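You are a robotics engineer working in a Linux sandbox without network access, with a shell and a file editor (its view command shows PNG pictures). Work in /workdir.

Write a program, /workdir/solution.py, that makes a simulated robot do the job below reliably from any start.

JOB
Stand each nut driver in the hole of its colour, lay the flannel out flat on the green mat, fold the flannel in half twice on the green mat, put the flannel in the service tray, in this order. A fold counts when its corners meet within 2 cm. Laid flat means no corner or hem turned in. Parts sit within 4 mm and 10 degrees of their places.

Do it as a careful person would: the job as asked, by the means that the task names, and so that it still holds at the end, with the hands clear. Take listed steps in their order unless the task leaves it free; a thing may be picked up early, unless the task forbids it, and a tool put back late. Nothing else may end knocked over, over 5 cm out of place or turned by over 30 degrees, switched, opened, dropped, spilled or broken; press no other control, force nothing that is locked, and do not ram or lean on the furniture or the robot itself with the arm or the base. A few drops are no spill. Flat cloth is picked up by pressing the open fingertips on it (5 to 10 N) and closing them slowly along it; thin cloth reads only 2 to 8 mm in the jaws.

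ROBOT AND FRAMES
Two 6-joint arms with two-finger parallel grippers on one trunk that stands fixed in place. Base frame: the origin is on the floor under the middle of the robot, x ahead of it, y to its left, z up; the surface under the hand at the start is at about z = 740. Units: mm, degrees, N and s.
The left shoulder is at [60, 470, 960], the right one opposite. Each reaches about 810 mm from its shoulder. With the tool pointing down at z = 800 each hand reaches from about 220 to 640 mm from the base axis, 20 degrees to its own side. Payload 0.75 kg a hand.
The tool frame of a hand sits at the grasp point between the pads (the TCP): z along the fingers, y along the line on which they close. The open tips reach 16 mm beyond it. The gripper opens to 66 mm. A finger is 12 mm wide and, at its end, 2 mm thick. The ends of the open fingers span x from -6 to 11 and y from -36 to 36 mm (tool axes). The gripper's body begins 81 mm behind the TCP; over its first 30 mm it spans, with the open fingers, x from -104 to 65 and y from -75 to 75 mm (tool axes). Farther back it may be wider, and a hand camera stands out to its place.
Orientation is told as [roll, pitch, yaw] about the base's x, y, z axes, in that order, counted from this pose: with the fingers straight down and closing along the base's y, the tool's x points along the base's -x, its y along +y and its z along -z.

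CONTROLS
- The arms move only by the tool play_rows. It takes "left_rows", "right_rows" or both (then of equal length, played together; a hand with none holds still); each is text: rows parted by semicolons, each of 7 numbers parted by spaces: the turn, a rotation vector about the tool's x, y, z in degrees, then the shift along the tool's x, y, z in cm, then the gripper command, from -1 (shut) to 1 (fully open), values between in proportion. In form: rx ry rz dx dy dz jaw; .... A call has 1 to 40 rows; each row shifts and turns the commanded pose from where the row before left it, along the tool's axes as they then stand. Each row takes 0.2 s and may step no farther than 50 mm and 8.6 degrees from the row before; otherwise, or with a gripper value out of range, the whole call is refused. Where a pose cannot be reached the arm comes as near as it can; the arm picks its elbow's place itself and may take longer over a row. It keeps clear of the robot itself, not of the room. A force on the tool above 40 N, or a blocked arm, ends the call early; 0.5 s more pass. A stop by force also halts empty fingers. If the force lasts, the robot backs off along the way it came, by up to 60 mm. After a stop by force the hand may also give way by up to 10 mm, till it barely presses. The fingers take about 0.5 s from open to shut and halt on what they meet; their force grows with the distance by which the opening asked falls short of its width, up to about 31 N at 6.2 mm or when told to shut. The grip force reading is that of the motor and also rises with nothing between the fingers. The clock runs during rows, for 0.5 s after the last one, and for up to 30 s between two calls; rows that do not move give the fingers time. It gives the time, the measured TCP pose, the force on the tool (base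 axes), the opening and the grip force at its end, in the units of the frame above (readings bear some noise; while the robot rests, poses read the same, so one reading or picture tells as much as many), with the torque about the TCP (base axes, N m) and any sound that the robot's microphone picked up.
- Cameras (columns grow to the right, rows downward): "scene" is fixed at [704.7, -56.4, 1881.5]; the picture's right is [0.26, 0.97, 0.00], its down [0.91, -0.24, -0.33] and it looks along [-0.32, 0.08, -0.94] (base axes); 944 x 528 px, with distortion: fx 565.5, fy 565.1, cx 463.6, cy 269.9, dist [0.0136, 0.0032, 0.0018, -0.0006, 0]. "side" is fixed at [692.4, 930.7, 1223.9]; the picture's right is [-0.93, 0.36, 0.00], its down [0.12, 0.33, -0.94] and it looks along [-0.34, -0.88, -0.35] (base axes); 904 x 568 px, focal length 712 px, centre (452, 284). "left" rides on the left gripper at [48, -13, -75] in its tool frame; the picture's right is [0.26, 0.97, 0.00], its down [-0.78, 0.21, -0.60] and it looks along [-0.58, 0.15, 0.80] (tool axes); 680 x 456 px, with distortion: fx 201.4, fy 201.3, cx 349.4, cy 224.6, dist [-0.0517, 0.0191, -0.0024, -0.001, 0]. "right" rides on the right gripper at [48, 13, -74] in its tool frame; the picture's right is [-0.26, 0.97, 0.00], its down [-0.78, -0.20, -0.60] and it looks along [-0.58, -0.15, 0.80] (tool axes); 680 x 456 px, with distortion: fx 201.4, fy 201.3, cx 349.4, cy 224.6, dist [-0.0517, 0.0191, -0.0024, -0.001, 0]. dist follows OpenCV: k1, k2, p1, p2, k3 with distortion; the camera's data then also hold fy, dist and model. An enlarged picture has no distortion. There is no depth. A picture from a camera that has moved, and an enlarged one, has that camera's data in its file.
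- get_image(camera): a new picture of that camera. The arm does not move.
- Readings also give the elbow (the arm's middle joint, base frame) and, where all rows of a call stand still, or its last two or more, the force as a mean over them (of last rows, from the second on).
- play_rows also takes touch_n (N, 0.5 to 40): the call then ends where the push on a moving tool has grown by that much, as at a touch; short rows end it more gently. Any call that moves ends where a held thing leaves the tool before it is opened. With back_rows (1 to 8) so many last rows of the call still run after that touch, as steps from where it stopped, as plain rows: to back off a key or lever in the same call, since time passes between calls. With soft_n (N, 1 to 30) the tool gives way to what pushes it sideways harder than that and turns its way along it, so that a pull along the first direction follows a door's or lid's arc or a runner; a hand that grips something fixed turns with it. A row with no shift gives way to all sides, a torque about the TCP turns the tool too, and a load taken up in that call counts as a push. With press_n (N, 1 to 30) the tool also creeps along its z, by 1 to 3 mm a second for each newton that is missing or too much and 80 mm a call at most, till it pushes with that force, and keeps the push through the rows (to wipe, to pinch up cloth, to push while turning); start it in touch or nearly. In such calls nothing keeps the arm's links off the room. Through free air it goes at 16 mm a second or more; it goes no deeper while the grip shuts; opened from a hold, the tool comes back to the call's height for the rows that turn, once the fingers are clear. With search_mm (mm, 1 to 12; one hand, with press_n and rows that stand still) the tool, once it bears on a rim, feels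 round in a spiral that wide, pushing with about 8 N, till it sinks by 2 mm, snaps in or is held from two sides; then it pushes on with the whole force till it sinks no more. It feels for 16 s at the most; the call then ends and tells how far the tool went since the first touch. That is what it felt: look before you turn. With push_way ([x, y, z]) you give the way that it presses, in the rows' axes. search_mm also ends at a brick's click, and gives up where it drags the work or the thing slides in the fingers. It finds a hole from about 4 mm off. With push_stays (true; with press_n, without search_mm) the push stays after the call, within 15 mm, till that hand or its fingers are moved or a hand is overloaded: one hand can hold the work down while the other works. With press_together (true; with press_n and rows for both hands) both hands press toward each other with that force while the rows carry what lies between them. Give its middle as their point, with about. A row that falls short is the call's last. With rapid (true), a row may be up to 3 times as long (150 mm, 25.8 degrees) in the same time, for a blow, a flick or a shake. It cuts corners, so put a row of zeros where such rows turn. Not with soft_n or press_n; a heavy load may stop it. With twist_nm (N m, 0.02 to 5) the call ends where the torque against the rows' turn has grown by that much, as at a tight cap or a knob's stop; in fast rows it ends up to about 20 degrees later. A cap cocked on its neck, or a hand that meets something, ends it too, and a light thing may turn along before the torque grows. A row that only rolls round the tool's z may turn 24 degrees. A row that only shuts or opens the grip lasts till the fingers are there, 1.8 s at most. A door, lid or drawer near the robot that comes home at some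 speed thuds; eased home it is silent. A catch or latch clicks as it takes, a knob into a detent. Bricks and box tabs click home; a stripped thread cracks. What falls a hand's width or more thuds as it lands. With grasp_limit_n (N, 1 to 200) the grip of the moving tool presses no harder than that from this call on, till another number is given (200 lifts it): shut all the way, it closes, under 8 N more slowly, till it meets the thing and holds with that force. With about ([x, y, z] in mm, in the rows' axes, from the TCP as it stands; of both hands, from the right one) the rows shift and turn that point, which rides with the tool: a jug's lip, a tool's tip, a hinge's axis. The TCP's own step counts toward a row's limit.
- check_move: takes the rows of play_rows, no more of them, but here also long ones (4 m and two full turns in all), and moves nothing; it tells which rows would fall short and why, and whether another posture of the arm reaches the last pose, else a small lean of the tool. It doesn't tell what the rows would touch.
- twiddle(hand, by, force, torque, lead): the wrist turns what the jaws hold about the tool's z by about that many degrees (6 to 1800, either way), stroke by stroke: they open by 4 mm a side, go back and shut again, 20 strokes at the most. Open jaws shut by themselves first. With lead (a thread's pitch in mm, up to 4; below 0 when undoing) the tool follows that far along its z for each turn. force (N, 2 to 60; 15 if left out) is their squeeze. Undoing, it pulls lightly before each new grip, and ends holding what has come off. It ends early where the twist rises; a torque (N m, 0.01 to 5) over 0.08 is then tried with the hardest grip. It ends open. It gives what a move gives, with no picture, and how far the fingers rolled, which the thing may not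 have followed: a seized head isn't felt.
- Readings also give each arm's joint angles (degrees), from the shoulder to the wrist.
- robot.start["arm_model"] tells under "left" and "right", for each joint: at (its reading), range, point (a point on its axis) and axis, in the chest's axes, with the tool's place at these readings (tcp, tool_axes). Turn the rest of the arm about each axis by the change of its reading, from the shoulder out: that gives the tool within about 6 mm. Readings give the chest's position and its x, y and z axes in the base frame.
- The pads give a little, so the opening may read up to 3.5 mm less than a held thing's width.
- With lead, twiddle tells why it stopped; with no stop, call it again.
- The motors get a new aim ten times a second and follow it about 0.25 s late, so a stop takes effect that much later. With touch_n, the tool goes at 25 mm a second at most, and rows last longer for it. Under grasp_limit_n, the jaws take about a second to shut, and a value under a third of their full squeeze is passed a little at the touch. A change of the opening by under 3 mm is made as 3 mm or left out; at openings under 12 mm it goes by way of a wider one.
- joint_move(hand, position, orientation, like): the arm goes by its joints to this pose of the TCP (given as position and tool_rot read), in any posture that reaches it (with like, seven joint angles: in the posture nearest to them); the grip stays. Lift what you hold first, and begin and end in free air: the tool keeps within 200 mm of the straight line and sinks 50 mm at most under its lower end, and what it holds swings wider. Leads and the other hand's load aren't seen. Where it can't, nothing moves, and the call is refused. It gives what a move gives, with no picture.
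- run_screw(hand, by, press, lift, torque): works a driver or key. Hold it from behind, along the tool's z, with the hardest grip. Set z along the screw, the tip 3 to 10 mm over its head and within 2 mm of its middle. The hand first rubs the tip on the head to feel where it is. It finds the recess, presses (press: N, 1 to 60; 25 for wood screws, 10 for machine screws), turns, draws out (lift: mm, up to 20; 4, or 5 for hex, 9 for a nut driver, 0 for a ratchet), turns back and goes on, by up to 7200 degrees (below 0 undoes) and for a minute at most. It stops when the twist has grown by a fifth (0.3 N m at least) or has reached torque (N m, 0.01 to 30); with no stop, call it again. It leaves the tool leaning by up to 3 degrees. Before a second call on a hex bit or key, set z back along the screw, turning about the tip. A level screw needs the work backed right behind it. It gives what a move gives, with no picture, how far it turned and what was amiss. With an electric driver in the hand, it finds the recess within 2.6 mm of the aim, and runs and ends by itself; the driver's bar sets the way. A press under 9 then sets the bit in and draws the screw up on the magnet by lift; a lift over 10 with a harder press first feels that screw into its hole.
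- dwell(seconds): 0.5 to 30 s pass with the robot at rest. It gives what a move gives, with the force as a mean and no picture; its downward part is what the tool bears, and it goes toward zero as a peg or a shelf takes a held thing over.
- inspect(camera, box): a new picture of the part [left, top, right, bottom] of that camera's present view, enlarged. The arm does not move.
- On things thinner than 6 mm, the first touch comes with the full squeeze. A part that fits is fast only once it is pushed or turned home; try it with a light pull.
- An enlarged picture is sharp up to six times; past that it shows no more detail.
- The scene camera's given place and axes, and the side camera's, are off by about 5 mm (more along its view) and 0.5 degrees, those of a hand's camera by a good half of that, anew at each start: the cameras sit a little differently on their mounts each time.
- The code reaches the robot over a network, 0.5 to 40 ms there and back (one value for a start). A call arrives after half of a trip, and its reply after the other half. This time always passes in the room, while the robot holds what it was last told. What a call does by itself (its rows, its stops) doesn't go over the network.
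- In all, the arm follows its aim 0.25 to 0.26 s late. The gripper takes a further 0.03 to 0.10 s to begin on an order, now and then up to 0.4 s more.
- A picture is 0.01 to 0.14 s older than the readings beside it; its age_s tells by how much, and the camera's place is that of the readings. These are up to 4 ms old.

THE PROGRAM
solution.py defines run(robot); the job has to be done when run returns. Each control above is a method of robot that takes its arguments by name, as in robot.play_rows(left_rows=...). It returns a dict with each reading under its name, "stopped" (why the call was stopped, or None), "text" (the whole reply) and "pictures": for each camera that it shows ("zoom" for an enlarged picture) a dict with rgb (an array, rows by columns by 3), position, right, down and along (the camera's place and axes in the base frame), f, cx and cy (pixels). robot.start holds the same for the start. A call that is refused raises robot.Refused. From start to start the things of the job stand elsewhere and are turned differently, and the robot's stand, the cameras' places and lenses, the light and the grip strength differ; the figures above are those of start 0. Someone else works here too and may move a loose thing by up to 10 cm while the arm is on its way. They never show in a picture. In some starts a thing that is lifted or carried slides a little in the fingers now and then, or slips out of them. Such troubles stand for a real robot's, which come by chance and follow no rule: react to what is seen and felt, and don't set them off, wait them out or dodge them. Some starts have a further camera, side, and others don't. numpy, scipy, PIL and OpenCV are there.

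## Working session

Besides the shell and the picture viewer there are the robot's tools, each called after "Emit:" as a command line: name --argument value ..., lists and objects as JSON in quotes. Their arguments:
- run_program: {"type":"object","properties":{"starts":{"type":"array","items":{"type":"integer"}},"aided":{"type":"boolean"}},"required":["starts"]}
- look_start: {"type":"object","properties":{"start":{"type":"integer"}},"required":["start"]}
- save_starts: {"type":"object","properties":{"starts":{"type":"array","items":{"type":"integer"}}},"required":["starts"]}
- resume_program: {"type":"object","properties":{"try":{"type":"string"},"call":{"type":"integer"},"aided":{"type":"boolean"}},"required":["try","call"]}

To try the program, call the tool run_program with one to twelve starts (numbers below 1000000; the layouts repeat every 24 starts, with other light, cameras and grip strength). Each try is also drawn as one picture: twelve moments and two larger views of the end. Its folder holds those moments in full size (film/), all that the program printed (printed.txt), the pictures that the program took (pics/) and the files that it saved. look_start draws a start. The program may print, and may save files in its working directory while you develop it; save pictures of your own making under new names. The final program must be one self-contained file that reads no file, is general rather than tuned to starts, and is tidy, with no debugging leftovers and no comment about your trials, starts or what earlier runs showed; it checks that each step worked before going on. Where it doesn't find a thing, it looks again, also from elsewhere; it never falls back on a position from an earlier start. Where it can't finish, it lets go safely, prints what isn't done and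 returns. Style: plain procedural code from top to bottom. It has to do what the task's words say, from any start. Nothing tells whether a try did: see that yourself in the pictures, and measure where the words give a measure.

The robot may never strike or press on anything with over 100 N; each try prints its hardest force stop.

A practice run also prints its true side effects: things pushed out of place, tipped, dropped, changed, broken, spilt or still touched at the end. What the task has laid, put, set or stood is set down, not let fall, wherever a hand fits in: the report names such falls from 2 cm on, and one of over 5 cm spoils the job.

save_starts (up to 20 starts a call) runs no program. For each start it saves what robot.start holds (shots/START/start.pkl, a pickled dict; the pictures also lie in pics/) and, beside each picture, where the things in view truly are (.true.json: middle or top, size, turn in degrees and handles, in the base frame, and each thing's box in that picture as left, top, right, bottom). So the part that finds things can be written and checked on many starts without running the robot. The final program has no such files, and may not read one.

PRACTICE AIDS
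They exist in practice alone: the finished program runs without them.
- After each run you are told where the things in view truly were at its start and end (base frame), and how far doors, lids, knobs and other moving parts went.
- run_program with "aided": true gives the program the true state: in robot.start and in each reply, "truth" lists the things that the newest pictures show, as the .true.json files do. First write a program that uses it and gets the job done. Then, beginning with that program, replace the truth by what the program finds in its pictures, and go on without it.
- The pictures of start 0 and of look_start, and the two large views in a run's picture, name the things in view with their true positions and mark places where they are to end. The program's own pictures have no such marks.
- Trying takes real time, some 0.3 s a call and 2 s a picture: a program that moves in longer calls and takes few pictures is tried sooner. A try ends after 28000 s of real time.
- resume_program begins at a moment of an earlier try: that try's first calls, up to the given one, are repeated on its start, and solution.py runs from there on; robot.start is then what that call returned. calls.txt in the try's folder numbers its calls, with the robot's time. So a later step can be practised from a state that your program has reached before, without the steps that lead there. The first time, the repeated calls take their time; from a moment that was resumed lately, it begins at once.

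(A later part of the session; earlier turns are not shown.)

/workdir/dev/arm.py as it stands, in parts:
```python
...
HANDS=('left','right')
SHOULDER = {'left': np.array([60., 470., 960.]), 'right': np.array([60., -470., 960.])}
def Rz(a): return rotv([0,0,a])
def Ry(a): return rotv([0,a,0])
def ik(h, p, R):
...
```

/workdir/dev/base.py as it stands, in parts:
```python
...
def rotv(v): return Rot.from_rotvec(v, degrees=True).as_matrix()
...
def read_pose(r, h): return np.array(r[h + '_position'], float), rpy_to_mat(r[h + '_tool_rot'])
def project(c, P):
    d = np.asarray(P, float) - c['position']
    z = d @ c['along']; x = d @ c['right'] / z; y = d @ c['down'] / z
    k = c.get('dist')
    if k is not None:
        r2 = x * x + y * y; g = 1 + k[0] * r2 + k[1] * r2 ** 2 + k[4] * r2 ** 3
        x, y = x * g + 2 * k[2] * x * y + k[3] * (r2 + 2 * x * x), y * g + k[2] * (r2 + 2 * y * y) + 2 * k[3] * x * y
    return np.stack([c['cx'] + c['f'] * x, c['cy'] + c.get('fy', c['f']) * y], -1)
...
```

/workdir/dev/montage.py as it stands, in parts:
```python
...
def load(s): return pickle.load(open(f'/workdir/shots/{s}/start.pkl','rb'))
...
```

```bash
cd /workdir
cat > dev/calib.py <<'E'
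exec(open('/workdir/dev/base.py').read())
from scipy.optimize import least_squares
from scipy import ndimage as ndi
def sample(img,uv):
    uv=np.asarray(uv,np.float32); sh=uv.shape[:-1]
    return cv2.remap(img,uv.reshape(sh[0],-1,2),None,cv2.INTER_LINEAR,borderValue=0).reshape(sh+img.shape[2:])
def moved(c,x,pivot):
    R=rotv(x[3:]); d=dict(c)
    d['position']=pivot+x[:3]+R@(c['position']-pivot)
    for k in('right','down','along'): d[k]=R@c[k]
    return d
def visible(c,P):
    d=P-c['position']; z=d@c['along']; uv=project(c,P); h,w=c['rgb'].shape[:2]
    return (z>10)&(np.hypot(d@c['right'],d@c['down'])<2.2*z)&(uv[...,0]>2)&(uv[...,0]<w-3)&(uv[...,1]>2)&(uv[...,1]<h-3)
def mat_edges(c,M,rng):
    img=c['rgb'].astype(np.float32); out=[]
    s=np.arange(-rng-8,rng+8.1,.5)
    for n,half,l in(([1,0,0],200,235),([-1,0,0],200,235),([0,1,0],235,200),([0,-1,0],235,200)):
        n=np.array(n,float); t=np.cross([0,0,1],n)
        base=M+n*half+np.arange(-l+15,l-14,10)[:,None]*t
        P=base[:,None]+s[None,:,None]*n
        uv=project(c,P); v=sample(img,uv); vis=visible(c,P)
        g=(v[...,1]-v[...,0])/(v[...,1]+v[...,0]+10); y=(v[...,1]-v[...,2])/(v[...,1]+v[...,2]+10); b=v[...,1]
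        green=(g>.08)&vis&(b>35); wood=(g<.0)&(y<.4)&(y>.02)&(b>70)&vis
        for i in range(len(base)):
            k=np.nonzero(green[i,:-12]&wood[i,12:])[0]
            if len(k)<3: continue
            k=int(np.median(k))+6
            if k<8 or k>len(s)-9: continue
            lum=v[i,k-8:k+9,0]; a,bb=lum[:3].mean(),lum[-3:].mean()
            if bb-a<30: continue
            f=s[k+8]+.25-.5*np.sum((lum-a)/(bb-a))
            out.append((project(c,base[i]+f*n),base[i],t))
    return out
def rings(c,T,rng):
    img=c['rgb'].astype(np.float32); out=[]
    r=np.arange(-rng-20,rng+20.1,1); yy=np.arange(-130-rng-20,130+rng+20.1,1)
    P=np.stack(np.broadcast_arrays(T[0]+121+r[:,None],T[1]+yy[None],798.),-1)
    v=sample(img,project(c,P))*visible(c,P)[...,None]
    lum=v.max(-1)
    gx,gy=np.mgrid[-16:17,-16:17]; rr=np.hypot(gx,gy)
    ch=v/(v.sum(-1,keepdims=True)+20)
    cols={'blue':ch[...,2]-ch[...,0],'green':ch[...,1]-np.maximum(ch[...,0],ch[...,2]),'yellow':np.minimum(ch[...,0],ch[...,1])-ch[...,2]-.1,'red':ch[...,0]-ch[...,1]-.17}
    for i,name in((1,'blue'),(2,'green'),(3,'yellow'),(5,'red')):
        m=(cols[name]>.06)&(lum>50)
        lab,n=ndi.label(m); best=None
        for j in range(1,n+1):
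            a=lab==j; f=ndi.binary_fill_holes(a)
            if 550<f.sum()<1100 and 60<f.sum()-a.sum()<300:
                cx,cy=ndi.center_of_mass(f); p=np.array([T[0]+121+r[0]+cx,T[1]+yy[0]+cy,798.]); q=np.array([T[0]+121,T[1]-130+52*i,798.])
                if np.linalg.norm(p-q)<rng*1.2: out.append((project(c,p),q))
    return out
def fit(c,M,T,pivot,sig=(15,6)):
    x=np.zeros(6)
    for rng in (45,20,8,5):
        cc=moved(c,x,pivot); E=mat_edges(cc,M,rng); G=rings(cc,T,max(rng*.6,12))
        if len(E)<8: return None
        eu=np.array([e[0] for e in E]); ep=np.array([e[1] for e in E]); et=np.array([e[2] for e in E])
        def res(x):
            cc=moved(c,x,pivot); rays=back(cc,eu)
            N=np.cross(ep-cc['position'],et); N/=np.linalg.norm(N,axis=1)[:,None]
            r=[(N*rays).sum(1)*c['f']]
            for u,q in G: r.append(2*(project(cc,q)-u))
            return np.concatenate(r+[x[:3]/sig[0]*.3,x[3:]/sig[1]*.3])
        o=least_squares(res,x,loss='cauchy',f_scale=rng/12); x=o.x
    cov=np.linalg.inv(o.jac.T@o.jac)*.09
    return x,np.sqrt(np.diag(cov)),len(E),len(G),np.median(np.abs(o.fun))
def back(c,uv):
    uv=np.asarray(uv,float).reshape(-1,1,2)
    K=np.array([[c['f'],0,c['cx']],[0,c.get('fy',c['f']),c['cy']],[0,0,1]])
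    xy=cv2.undistortPointsIter(uv,K,np.array(c.get('dist',np.zeros(5)),float),None,None,(3,30,1e-6)).reshape(-1,2)
    d=xy[:,:1]*c['right']+xy[:,1:]*c['down']+c['along']
    return d/np.linalg.norm(d,axis=1)[:,None]
if __name__=='__main__':
    allr={}
    for s in (0,1,2,3,5,6):
        D=pickle.load(open(f'/workdir/runs/007_start{s}/calib.pkl','rb')); T=np.array(D['T']); M=D['M']
        print('scene',s,fit(D['scene'],M,T,M))
        allr[s]=[]
        for d in D['data']:
            h=d['h']; p,R=read_pose(d['r'],h); o=fit(d['pic'],M,T,p)
            if o is None: continue
            allr[s].append(dict(h=h,p=p,R=R,x=o[0],sd=o[1],q=np.array(d['r'][h+'_joint angles']),F=d['r'][h+'_ft_force'],Mo=d['r'][h+'_moment'],cmd=d['cmd'],res=o[4]))
            if s==0 and o[1][:3].max()<1.2: print(h[0],p,np.array(d['r'][h+'_tool_rot']),'dp',o[0][:3],'dr',o[0][3:],'tool',R.T@o[0][3:],o[2:4],'%.2f'%o[4])
    pickle.dump(allr,open('/workdir/dev/calib_res.pkl','wb'))
E
time python3 dev/calib.py
```

```text
scene 0 (array([-5.2, -1.1, -3.2, -0. ,  0.4, -0.1]), array([0.1, 0.1, 0.4, 0.1, 0.1, 0. ]), 164, 1, np.float64(0.053095850928373926))
l [508.6 248.1 946.9] [ -0.5   0.  -50.9] dp [-2.7  7.4 -2.7] dr [-1.2  0.6 -2. ] tool [ 1.2 -0.5  2. ] (84, 4) 0.12
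l [413.4 138.6 906. ] [ -7.2 -29.5 -33.1] dp [ 3.8  4.8 -2.9] dr [ 0.9  0.9 -0.6] tool [0.  1.3 0.5] (53, 1) 0.06
l [393.4 106.9 888.2] [ -0.2  -0.1 -92.4] dp [-0.8  5.   0.5] dr [ 0.   1.2 -1.3] tool [ 1.2 -0.   1.3] (83, 1) 0.06
l [466.  352.  933.4] [ -5.3 -28.8  14.9] dp [ 0.3  3.5 -2.8] dr [ 1.   1.8 -0.2] tool [-1.2  1.6  0.7] (9, 3) 0.05
l [376.  163.4 946.2] [ -0.4   0.2 -66.6] dp [-1.9  4.7 -0.3] dr [ 0.   1.1 -1.4] tool [1.  0.5 1.4] (80, 1) 0.05
l [508.4 225.4 907.3] [-13.5 -27.4 -19. ] dp [ 3.1  3.  -8.5] dr [ 0.8 -0.2 -0.6] tool [-0.5  0.3  0.8] (52, 3) 0.07
l [304.8   4.7 865.6] [ 0.1 -0.3 -2.3] dp [1.7 5.4 0.7] dr [ 1.2  1.6 -1.4] tool [-1.1  1.6  1.4] (81, 0) 0.05
l [381.4  67.5 876.3] [ -0.1   0.4 -52.2] dp [-0.3  5.8  0.5] dr [ 0.6  1.2 -1.4] tool [0.6 1.2 1.4] (94, 2) 0.06
l [424.7 123.6 889.4] [  4.1 -14.1 -81.1] dp [ 0.4  4.4 -0.1] dr [-0.   0.9 -1.2] tool [1.2 0.1 1. ] (78, 1) 0.07
l [519.1 153.  910.2] [ 14.1  -1.7 -99.1] dp [-0.7  5.8 -1.6] dr [-0.2  1.1 -1.3] tool [ 1.1 -0.7  1.1] (79, 1) 0.06
r [ 484.2 -107.5  959.1] [ 0.4  0.  63.3] dp [-5.8 10.1 -2.1] dr [-3.1 -3.6 -1.5] tool [4.6 1.1 1.5] (81, 0) 0.05
r [ 367.6 -162.2  894.7] [  0.    0.4 -12.5] dp [ 3.1  9.4 -0.9] dr [-2.4 -3.8  1.4] tool [ 1.5 -4.3 -1.3] (75, 0) 0.05
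r [ 287.9 -196.9  945.7] [  2.8 -15.   49. ] dp [-4.   8.5  0.1] dr [-1.7 -3.2  1.5] tool [ 3.  -0.7 -2.3] (100, 0) 0.06
r [ 394.  -123.7  948.2] [ 0.5 -0.2 41.9] dp [-2.3 10.  -1. ] dr [-2.5 -3.8  0.2] tool [ 4.4 -1.2 -0.2] (93, 0) 0.04
r [ 390.6 -253.1  883.7] [ 0.7  0.3 57.8] dp [-4.   6.8 -1.4] dr [-2.9 -2.9  1.7] tool [ 4.   0.9 -1.7] (95, 0) 0.05
scene 1 (array([ 4.3, -2.4, -5. , -0.2, -0.3, -0.4]), array([0.1, 0.2, 0.4, 0.2, 0.1, 0. ]), 166, 2, np.float64(0.04674540042076683))
scene 2 (array([-2.5,  0.3, -0.6,  0. ,  0.3,  0. ]), array([0.1, 0.2, 0.4, 0.2, 0.2, 0. ]), 159, 0, np.float64(0.029679424920371678))
scene 3 (array([-8.3,  4.2, -0.6,  0.4,  0.5,  0. ]), array([0.1, 0.1, 0.4, 0.2, 0.1, 0. ]), 164, 1, np.float64(0.04574908052701851))
scene 5 (array([2.6, 7.2, 9. , 0.4, 0.3, 0.4]), array([0.1, 0.1, 0.3, 0.1, 0.1, 0. ]), 166, 2, np.float64(0.05778011777103541))
scene 6 (array([ 4.5,  0.9,  2.6,  0. , -0.1,  0. ]), array([0.1, 0.2, 0.4, 0.1, 0.1, 0. ]), 166, 1, np.float64(0.046516713678535104))/workdir/dev/calib.py:5: RuntimeWarning: overflow encountered in cast
  uv=np.asarray(uv,np.float32); sh=uv.shape[:-1]

real	0m26.726s
user	0m26.542s
sys	0m0.201s
```

```bash
cd /workdir; cat > dev/calib2.py <<'E'
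exec(open('/workdir/dev/base.py').read());exec(open('/workdir/dev/arm.py').read())
A=pickle.load(open('/workdir/dev/calib_res.pkl','rb'))
def jac(h,p,R):
    q=ik(h,p,R); R1=Rz(q[0]); R2=R1@Ry(q[1]); R3=R1@Ry(q[1]+q[2]); R4=R3@Rz(q[3])
    s=SHOULDER[h]; e=s+R2@[59.5,0,300]; w=e+R3@[0,0,300]
    ax=[R1[:,2],R1[:,1],R1[:,1],R3[:,2],R4[:,1],R[:,2]]; pt=[s,s,e,w,w,w]
    J=np.array([np.r_[np.radians(1)*np.cross(a,p-b),a] for a,b in zip(ax,pt)]).T
    ms=[(s*.5+e*.5,.8),(e*.5+w*.5,.5),(w,.2),(p-R[:,2]*120,.8)]
    tq=[sum(m*9.81*np.cross(c-pt[i],[0,0,-1])@ax[i]/1000 for c,m in ms[[0,0,1,2,3,3][i]:]) for i in range(6)]
    return J,np.array(tq),q
np.set_printoptions(precision=2)
for mode in ('joint+tool_t','joint+tool','joint+tool+grav','tool+base'):
  print(mode)
  for s in A:
    for h in HANDS:
        rows=[];y=[];W=[]
        for d in A[s]:
            if d['h']!=h or d['sd'][:3].max()>2.5 or d['res']>.15: continue
            J,tq,q=jac(h,d['p'],d['R']); R=d['R']; Z=np.zeros((3,3))
            cols=[J,np.vstack([R,Z])]
            if mode!='joint+tool_t': cols.append(np.vstack([Z,R])[:,:2])
            if 'grav' in mode: cols.append((J*tq)[:,1:5])
            if mode=='tool+base': cols=[np.vstack([R,Z]),np.vstack([Z,R]),np.eye(6)]
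            rows.append(np.hstack(cols)); y.append(d['x']); W.append(1/np.hypot(d['sd'],[.5,.5,.5,.15,.15,.15]))
        if len(y)<8: continue
        X=np.vstack(rows);Y=np.concatenate(y);W=np.concatenate(W)
        k=np.linalg.solve((X*W[:,None]**2).T@X+np.eye(X.shape[1])*.02,(X*W[:,None]**2).T@Y)
        r=(Y-X@k).reshape(-1,6)
        print(s,h[0],len(y),'raw',np.sqrt((Y.reshape(-1,6)**2).mean(0)).round(1),'res',np.sqrt((r**2).mean(0)).round(1),k.round(1) if mode in('joint+tool','joint+tool+grav') else '')
E
python3 dev/calib2.py
```

```text
joint+tool_t
0 l 12 raw [3.  5.2 4.7 0.9 1.1 1.1] res [3.2 2.3 4.  0.5 0.5 0.4] 
0 r 15 raw [ 4.4 10.8  1.3  2.7  3.4  1.4] res [1.  1.2 0.5 0.2 0.2 0.1] 
1 l 9 raw [3.1 6.  5.8 0.9 0.6 1.8] res [4.  3.9 4.3 0.9 0.3 0.8] 
1 r 16 raw [1.8 1.8 2.1 2.3 2.1 6.4] res [0.7 1.2 0.9 0.1 0.2 0.1] 
2 l 9 raw [12.4 12.8  7.5  2.9  2.7  3.6] res [10.4  9.7  6.6  1.7  1.8  1.1] 
2 r 10 raw [1.3 2.6 3.  2.  1.4 4.4] res [0.7 0.6 0.5 0.1 0.2 0.1] 
3 l 16 raw [ 6.8 11.3  5.6  3.1  1.7  3.4] res [ 5.3 10.2  5.7  2.8  0.9  2. ] 
3 r 16 raw [2.9 2.1 2.9 1.9 0.5 1.3] res [0.5 0.9 0.7 0.1 0.1 0.1] 
5 r 12 raw [6.1 4.6 3.5 1.9 0.6 2.4] res [1.6 1.5 1.  0.1 0.1 0.2] 
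6 l 13 raw [10.3  7.   3.3  1.6  2.3  1.3] res [6.5 5.3 3.  1.4 1.6 1.2] 
6 r 13 raw [2.8 1.9 2.4 2.5 1.8 2.7] res [1.7 1.1 1.8 0.2 0.5 0.2] 
joint+tool
0 l 12 raw [3.  5.2 4.7 0.9 1.1 1.1] res [3.2 2.3 4.  0.4 0.4 0.3] [ 0.9  0.  -0.4 -1.4  1.5  2.7  0.5  0.1  2.6 -0.5 -0.2]
0 r 15 raw [ 4.4 10.8  1.3  2.7  3.4  1.4] res [1.  1.2 0.4 0.3 0.1 0.1] [ 2.1  0.3  0.1 -4.8 -1.1  2.8 -1.6  7.4 -1.9 -0.1 -0.2]
1 l 9 raw [3.1 6.  5.8 0.9 0.6 1.8] res [4.  4.  4.3 0.8 0.4 0.8] [ 0.4 -0.8  0.9  0.3 -0.6 -1.1  1.7 -5.7  6.4 -0.4 -0.1]
1 r 16 raw [1.8 1.8 2.1 2.3 2.1 6.4] res [0.7 1.2 0.8 0.1 0.1 0.1] [-1.2 -0.   0.2  2.5  0.5  4.6 -0.3  2.1 -2.8 -0.1  0.1]
2 l 9 raw [12.4 12.8  7.5  2.9  2.7  3.6] res [10.1  9.7  6.5  1.3  1.8  1. ] [  1.1  -4.8   4.5  -1.1  -2.1  -2.    2.2 -10.1  22.8  -1.1  -0.4]
2 r 10 raw [1.3 2.6 3.  2.  1.4 4.4] res [0.7 0.6 0.5 0.1 0.1 0.1] [ 0.7  0.4 -0.2 -1.8 -0.4 -3.2 -0.4  2.4  1.5 -0.  -0.3]
3 l 16 raw [ 6.8 11.3  5.6  3.1  1.7  3.4] res [ 5.1 10.4  5.5  2.5  0.9  2. ] [ 0.1 -0.1 -0.5 -0.2 -0.4 -2.3 -0.  -1.6  5.  -0.7 -1.2]
3 r 16 raw [2.9 2.1 2.9 1.9 0.5 1.3] res [0.5 0.9 0.7 0.1 0.1 0. ] [ 0.4  0.7 -1.  -2.   1.8  2.4 -1.7 -1.   1.4  0.  -0.2]
5 r 12 raw [6.1 4.6 3.5 1.9 0.6 2.4] res [1.6 1.5 1.  0.1 0.1 0.2] [ 0.4  0.6 -0.8 -2.   1.3  3.4 -6.3 -2.6  1.8 -0.  -0. ]
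6 l 13 raw [10.3  7.   3.3  1.6  2.3  1.3] res [6.6 5.3 2.9 1.3 1.5 1.2] [-0.4 -0.7  0.7  0.8 -0.3  0.4  6.5 -0.7  0.2 -0.6 -0.6]
6 r 13 raw [2.8 1.9 2.4 2.5 1.8 2.7] res [1.7 1.1 1.9 0.1 0.3 0.1] [-1.1  0.2 -0.2  2.9  0.1  0.7 -0.9 -0.1 -1.2 -0.3 -0.4]
joint+tool+grav
0 l 12 raw [3.  5.2 4.7 0.9 1.1 1.1] res [2.8 2.1 4.2 0.4 0.4 0.4] [ 0.9  1.  -4.3 -1.4  1.5  2.7  0.4  0.2  1.7 -0.5 -0.2 -0.1  1.1  2.8 -0.7]
0 r 15 raw [ 4.4 10.8  1.3  2.7  3.4  1.4] res [1.  1.2 0.5 0.3 0.1 0.1] [ 2.1  0.1  0.6 -4.8 -1.   2.8 -1.7  7.4 -1.4 -0.1 -0.2  0.  -0.2  0.8  0.2]
1 l 9 raw [3.1 6.  5.8 0.9 0.6 1.8] res [4.1 3.9 4.3 0.8 0.3 0.8] [ 0.4 -0.4  5.3  0.4 -0.7 -1.2  1.3 -6.4  6.4 -0.2 -0.2 -0.1 -1.2  1.1  1.3]
1 r 16 raw [1.8 1.8 2.1 2.3 2.1 6.4] res [0.7 1.1 0.7 0.2 0.2 0.1] [-1.2  0.3  0.6  2.6  0.5  4.5 -0.1  2.1 -3.5 -0.2  0.1 -0.  -0.1 -0.1 -0.2]
2 l 9 raw [12.4 12.8  7.5  2.9  2.7  3.6] res [9.9 8.5 8.3 1.1 1.9 1.1] [  1.5  -6.5  26.3  -0.7  -2.   -1.5   2.4 -15.5  21.7  -0.8  -0.6   0.3  -6.1  26.6   2.1]
2 r 10 raw [1.3 2.6 3.  2.  1.4 4.4] res [0.6 0.6 0.4 0.1 0.1 0.1] [ 0.7  0.1 -0.3 -1.8 -0.4 -3.1 -0.5  2.2  2.1 -0.1 -0.3  0.   0.   0.2 -0.1]
3 l 16 raw [ 6.8 11.3  5.6  3.1  1.7  3.4] res [ 5.4 10.4  5.1  2.5  0.9  2. ] [ 0.1  0.2  1.5 -0.2 -0.1 -2.3  0.2 -1.7  4.6 -0.7 -1.2 -0.  -0.6  2.1 -1.3]
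3 r 16 raw [2.9 2.1 2.9 1.9 0.5 1.3] res [0.5 0.9 0.3 0.1 0.1 0. ] [ 0.4  1.4 -1.2 -2.   1.7  2.4 -1.6 -1.   0.4  0.  -0.2 -0.1  0.   0.4 -0.2]
5 r 12 raw [6.1 4.6 3.5 1.9 0.6 2.4] res [1.6 1.3 0.6 0.1 0.2 0.2] [ 0.4  1.5  0.6 -1.9  1.   3.3 -6.  -3.   0.1  0.1 -0.  -0.1 -0.4  0.3  1.5]
6 l 13 raw [10.3  7.   3.3  1.6  2.3  1.3] res [6.7 5.4 3.  1.4 1.2 1.2] [-0.5 -3.1  3.9  0.6  0.1  0.3  6.8  0.2  3.5 -0.6 -0.5  0.3 -0.9  7.  -1.3]
6 r 13 raw [2.8 1.9 2.4 2.5 1.8 2.7] res [1.6 1.1 1.9 0.1 0.3 0.1] [-1.   0.4  1.1  2.9  0.1  0.7 -0.5 -0.6 -1.9 -0.3 -0.4  0.  -0.4  0.5 -0.1]
tool+base
0 l 12 raw [3.  5.2 4.7 0.9 1.1 1.1] res [2.9 2.4 4.  0.5 0.4 0.4] 
0 r 15 raw [ 4.4 10.8  1.3  2.7  3.4  1.4] res [1.6 2.8 1.4 0.7 0.5 1.1] 
1 l 9 raw [3.1 6.  5.8 0.9 0.6 1.8] res [3.5 3.9 4.4 0.8 0.2 0.8] 
1 r 16 raw [1.8 1.8 2.1 2.3 2.1 6.4] res [1.3 1.  1.  0.3 0.4 0.5] 
2 l 9 raw [12.4 12.8  7.5  2.9  2.7  3.6] res [7.9 9.9 7.1 1.3 1.7 1.1] 
2 r 10 raw [1.3 2.6 3.  2.  1.4 4.4] res [0.7 1.  0.7 0.2 0.3 0.3] 
3 l 16 raw [ 6.8 11.3  5.6  3.1  1.7  3.4] res [ 5.2 10.4  5.4  2.5  0.9  2. ] 
3 r 16 raw [2.9 2.1 2.9 1.9 0.5 1.3] res [1.1 1.3 1.  0.1 0.3 0.4] 
5 r 12 raw [6.1 4.6 3.5 1.9 0.6 2.4] res [2.2 1.1 0.9 0.1 0.5 0.4] 
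6 l 13 raw [10.3  7.   3.3  1.6  2.3  1.3] res [6.8 5.2 2.9 1.2 1.2 1.1] 
6 r 13 raw [2.8 1.9 2.4 2.5 1.8 2.7] res [2.  1.9 2.  0.4 0.7 0.5] 
```

```bash
cd /workdir
python3 - <<'E'
exec(open('/workdir/dev/base.py').read());exec(open('/workdir/dev/arm.py').read())
ims=[]
np.set_printoptions(precision=2)
for s in (0,1,3,5):
    D=pickle.load(open(f'/workdir/runs/007_start{s}/calib.pkl','rb'))
    row=[]
    for i in (3,30):
        im=D['data'][i]['pic']['rgb'][140:240,250:450,::-1]; row.append(cv2.resize(im,None,fx=4,fy=4,interpolation=cv2.INTER_CUBIC))
    if s<2: ims.append(np.hstack(row))
    for h in HANDS:
        E=[]
        for d in D['data']:
            if d['h']!=h: continue
            p,R=read_pose(d['r'],h); a=ik(h,p,R); b=ik(h,*d['cmd'])
            E.append(b-a)
        E=np.array(E); print(s,h,'cmd-read lo',np.percentile(E,10,axis=0),'hi',np.percentile(E,90,axis=0))
cv2.imwrite('dev/v.jpg',np.vstack(ims))
E
```

```text
0 left cmd-read lo [-0.39 -0.81 -0.81 -0.11 -0.36 -0.52] hi [0.35 0.44 0.59 0.89 0.33 0.47]
0 right cmd-read lo [-0.09 -0.88 -0.71 -1.27 -0.55 -0.2 ] hi [ 0.49  0.54  0.62 -0.29  0.23  1.21]
1 left cmd-read lo [-0.28 -0.86 -0.67 -0.07 -0.62 -0.82] hi [0.14 0.45 0.7  0.77 0.1  0.42]
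1 right cmd-read lo [-0.19 -1.28 -0.47 -1.54 -0.42 -0.2 ] hi [ 0.3   0.14  1.   -0.36  0.14  1.18]
3 left cmd-read lo [-0.27 -0.99 -0.41 -0.01 -0.88 -0.73] hi [ 0.21  0.24  0.85  0.74 -0.17  0.27]
3 right cmd-read lo [-0.23 -1.32 -0.79  0.24 -0.67 -0.95] hi [0.28 0.21 0.49 1.14 0.09 0.23]
5 left cmd-read lo [-0.34 -0.98 -0.82  0.16 -0.62 -0.6 ] hi [0.23 0.38 0.71 0.75 0.21 0.39]
5 right cmd-read lo [-0.14 -1.24 -1.12 -1.14 -0.59 -0.3 ] hi [ 0.31  0.4   0.51 -0.14  0.44  0.77]
```

View /workdir/dev/v.jpg

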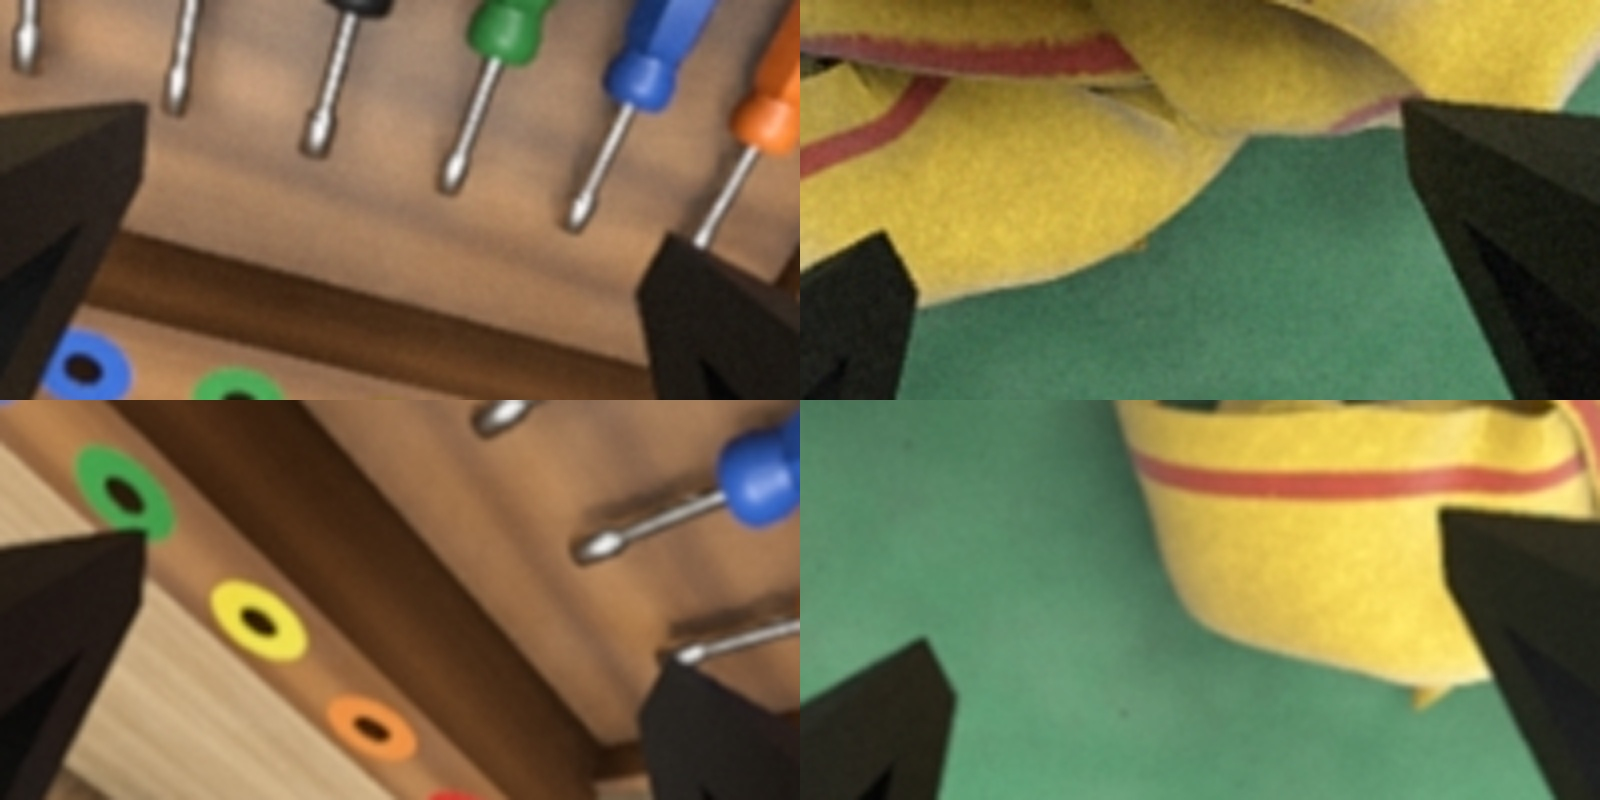

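```bash
cd /workdir; python3 - <<'E'
exec(open('/workdir/dev/calib.py').read().split("if __name__")[0])
np.set_printoptions(precision=2)
def apexes(pics):
    im=np.max([p['rgb'].max(-1) for p in pics],0).astype(np.float32) if len(pics)<3 else np.percentile([p['rgb'].max(-1) for p in pics],80,axis=0).astype(np.float32)
    out=[]
    for (u0,u1,d) in ((255,320,(.5,-1)),(385,450,(-.5,-1))):
        w=cv2.resize(im[145:230,u0:u1],None,fx=4,fy=4,interpolation=cv2.INTER_CUBIC)
        lab,n=ndi.label(w<85); k=lab[-1,0 if d[0]>0 else -1] if False else np.argmax(np.bincount(lab[lab>0]))
        v,u=np.nonzero(lab==k); i=np.argmax(u*d[0]+v*d[1]); out.append([u0+(u[i]+.5)/4-.5,145+(v[i]+.5)/4-.5])
    return np.array(out)
for h in('left','right'):
    X=[]
    for s in (0,1,2,3,5,6):
        D=pickle.load(open(f'/workdir/runs/007_start{s}/calib.pkl','rb'))
        ds=[d for d in D['data'] if d['h']==h]; a=apexes([d['pic'] for d in ds])
        p,R=read_pose(ds[0]['r'],h); c=ds[0]['pic']; rays=back(c,a)@R; o=R.T@(c['position']-p)
        # A+t1*r1 , A+t2*r2 differ by 66 along y
        t=np.linalg.lstsq(np.c_[-rays[0],rays[1]],[0,66,0],rcond=None)[0]
        x=[o+t[0]*rays[0],o+t[1]*rays[1]]; X.append(np.mean(x,0)); print(h,s,a.ravel(),x[0],x[1],o)
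    print(np.mean(X,0),np.std(X,0))
E
```

```text
left 0 [284.88 165.62 417.12 198.12] [  8.5  -32.65  13.53] [ 8.58 33.35 13.56] [ 48.13 -12.62 -75.73]
left 1 [284.88 172.38 417.62 204.38] [  6.26 -32.48  12.12] [ 6.21 33.52 12.1 ] [ 47.95 -13.03 -75.07]
left 2 [277.88 162.12 413.12 195.88] [ 10.06 -36.07  13.4 ] [ 9.92 29.93 13.34] [ 48.08 -13.03 -75.18]
left 3 [277.88 158.62 413.88 192.88] [ 11.55 -36.37  13.61] [11.35 29.63 13.53] [ 48.12 -12.99 -75.36]
left 5 [285.38 173.12 409.12 204.12] [  2.93 -33.68  18.21] [ 2.28 32.31 17.9 ] [ 47.92 -13.16 -75.58]
left 6 [283.88 169.88 408.12 200.62] [  3.73 -34.79  19.18] [ 3.58 31.21 19.11] [ 47.65 -13.45 -75.31]
[ 7.08 -1.34 14.97] [3.22 1.53 2.64]
right 0 [270.62 197.62 401.38 164.62] [  9.76 -39.88  14.74] [10.08 26.12 14.87] [ 47.7   11.52 -74.83]
right 1 [280.62 199.62 410.38 167.12] [  7.22 -33.12  15.85] [ 7.36 32.88 15.91] [ 47.58  14.16 -74.52]
right 2 [276.88 200.38 415.12 166.12] [  9.79 -34.08  10.47] [ 9.87 31.92 10.5 ] [ 47.58  12.2  -74.47]
right 3 [281.88 196.12 417.88 163.12] [  9.77 -32.45  12.37] [ 9.5  33.55 12.26] [ 47.49  11.95 -75.38]
right 5 [283.88 194.38 423.38 159.12] [ 11.91 -29.08  10.61] [12.14 36.92 10.71] [ 48.21  13.39 -75.63]
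right 6 [281.62 199.62 413.88 166.62] [  8.82 -32.37  13.66] [ 9.13 33.62 13.79] [ 48.73  13.46 -75.24]
[ 9.61 -0.5  12.98] [1.4  3.24 2.02]
```

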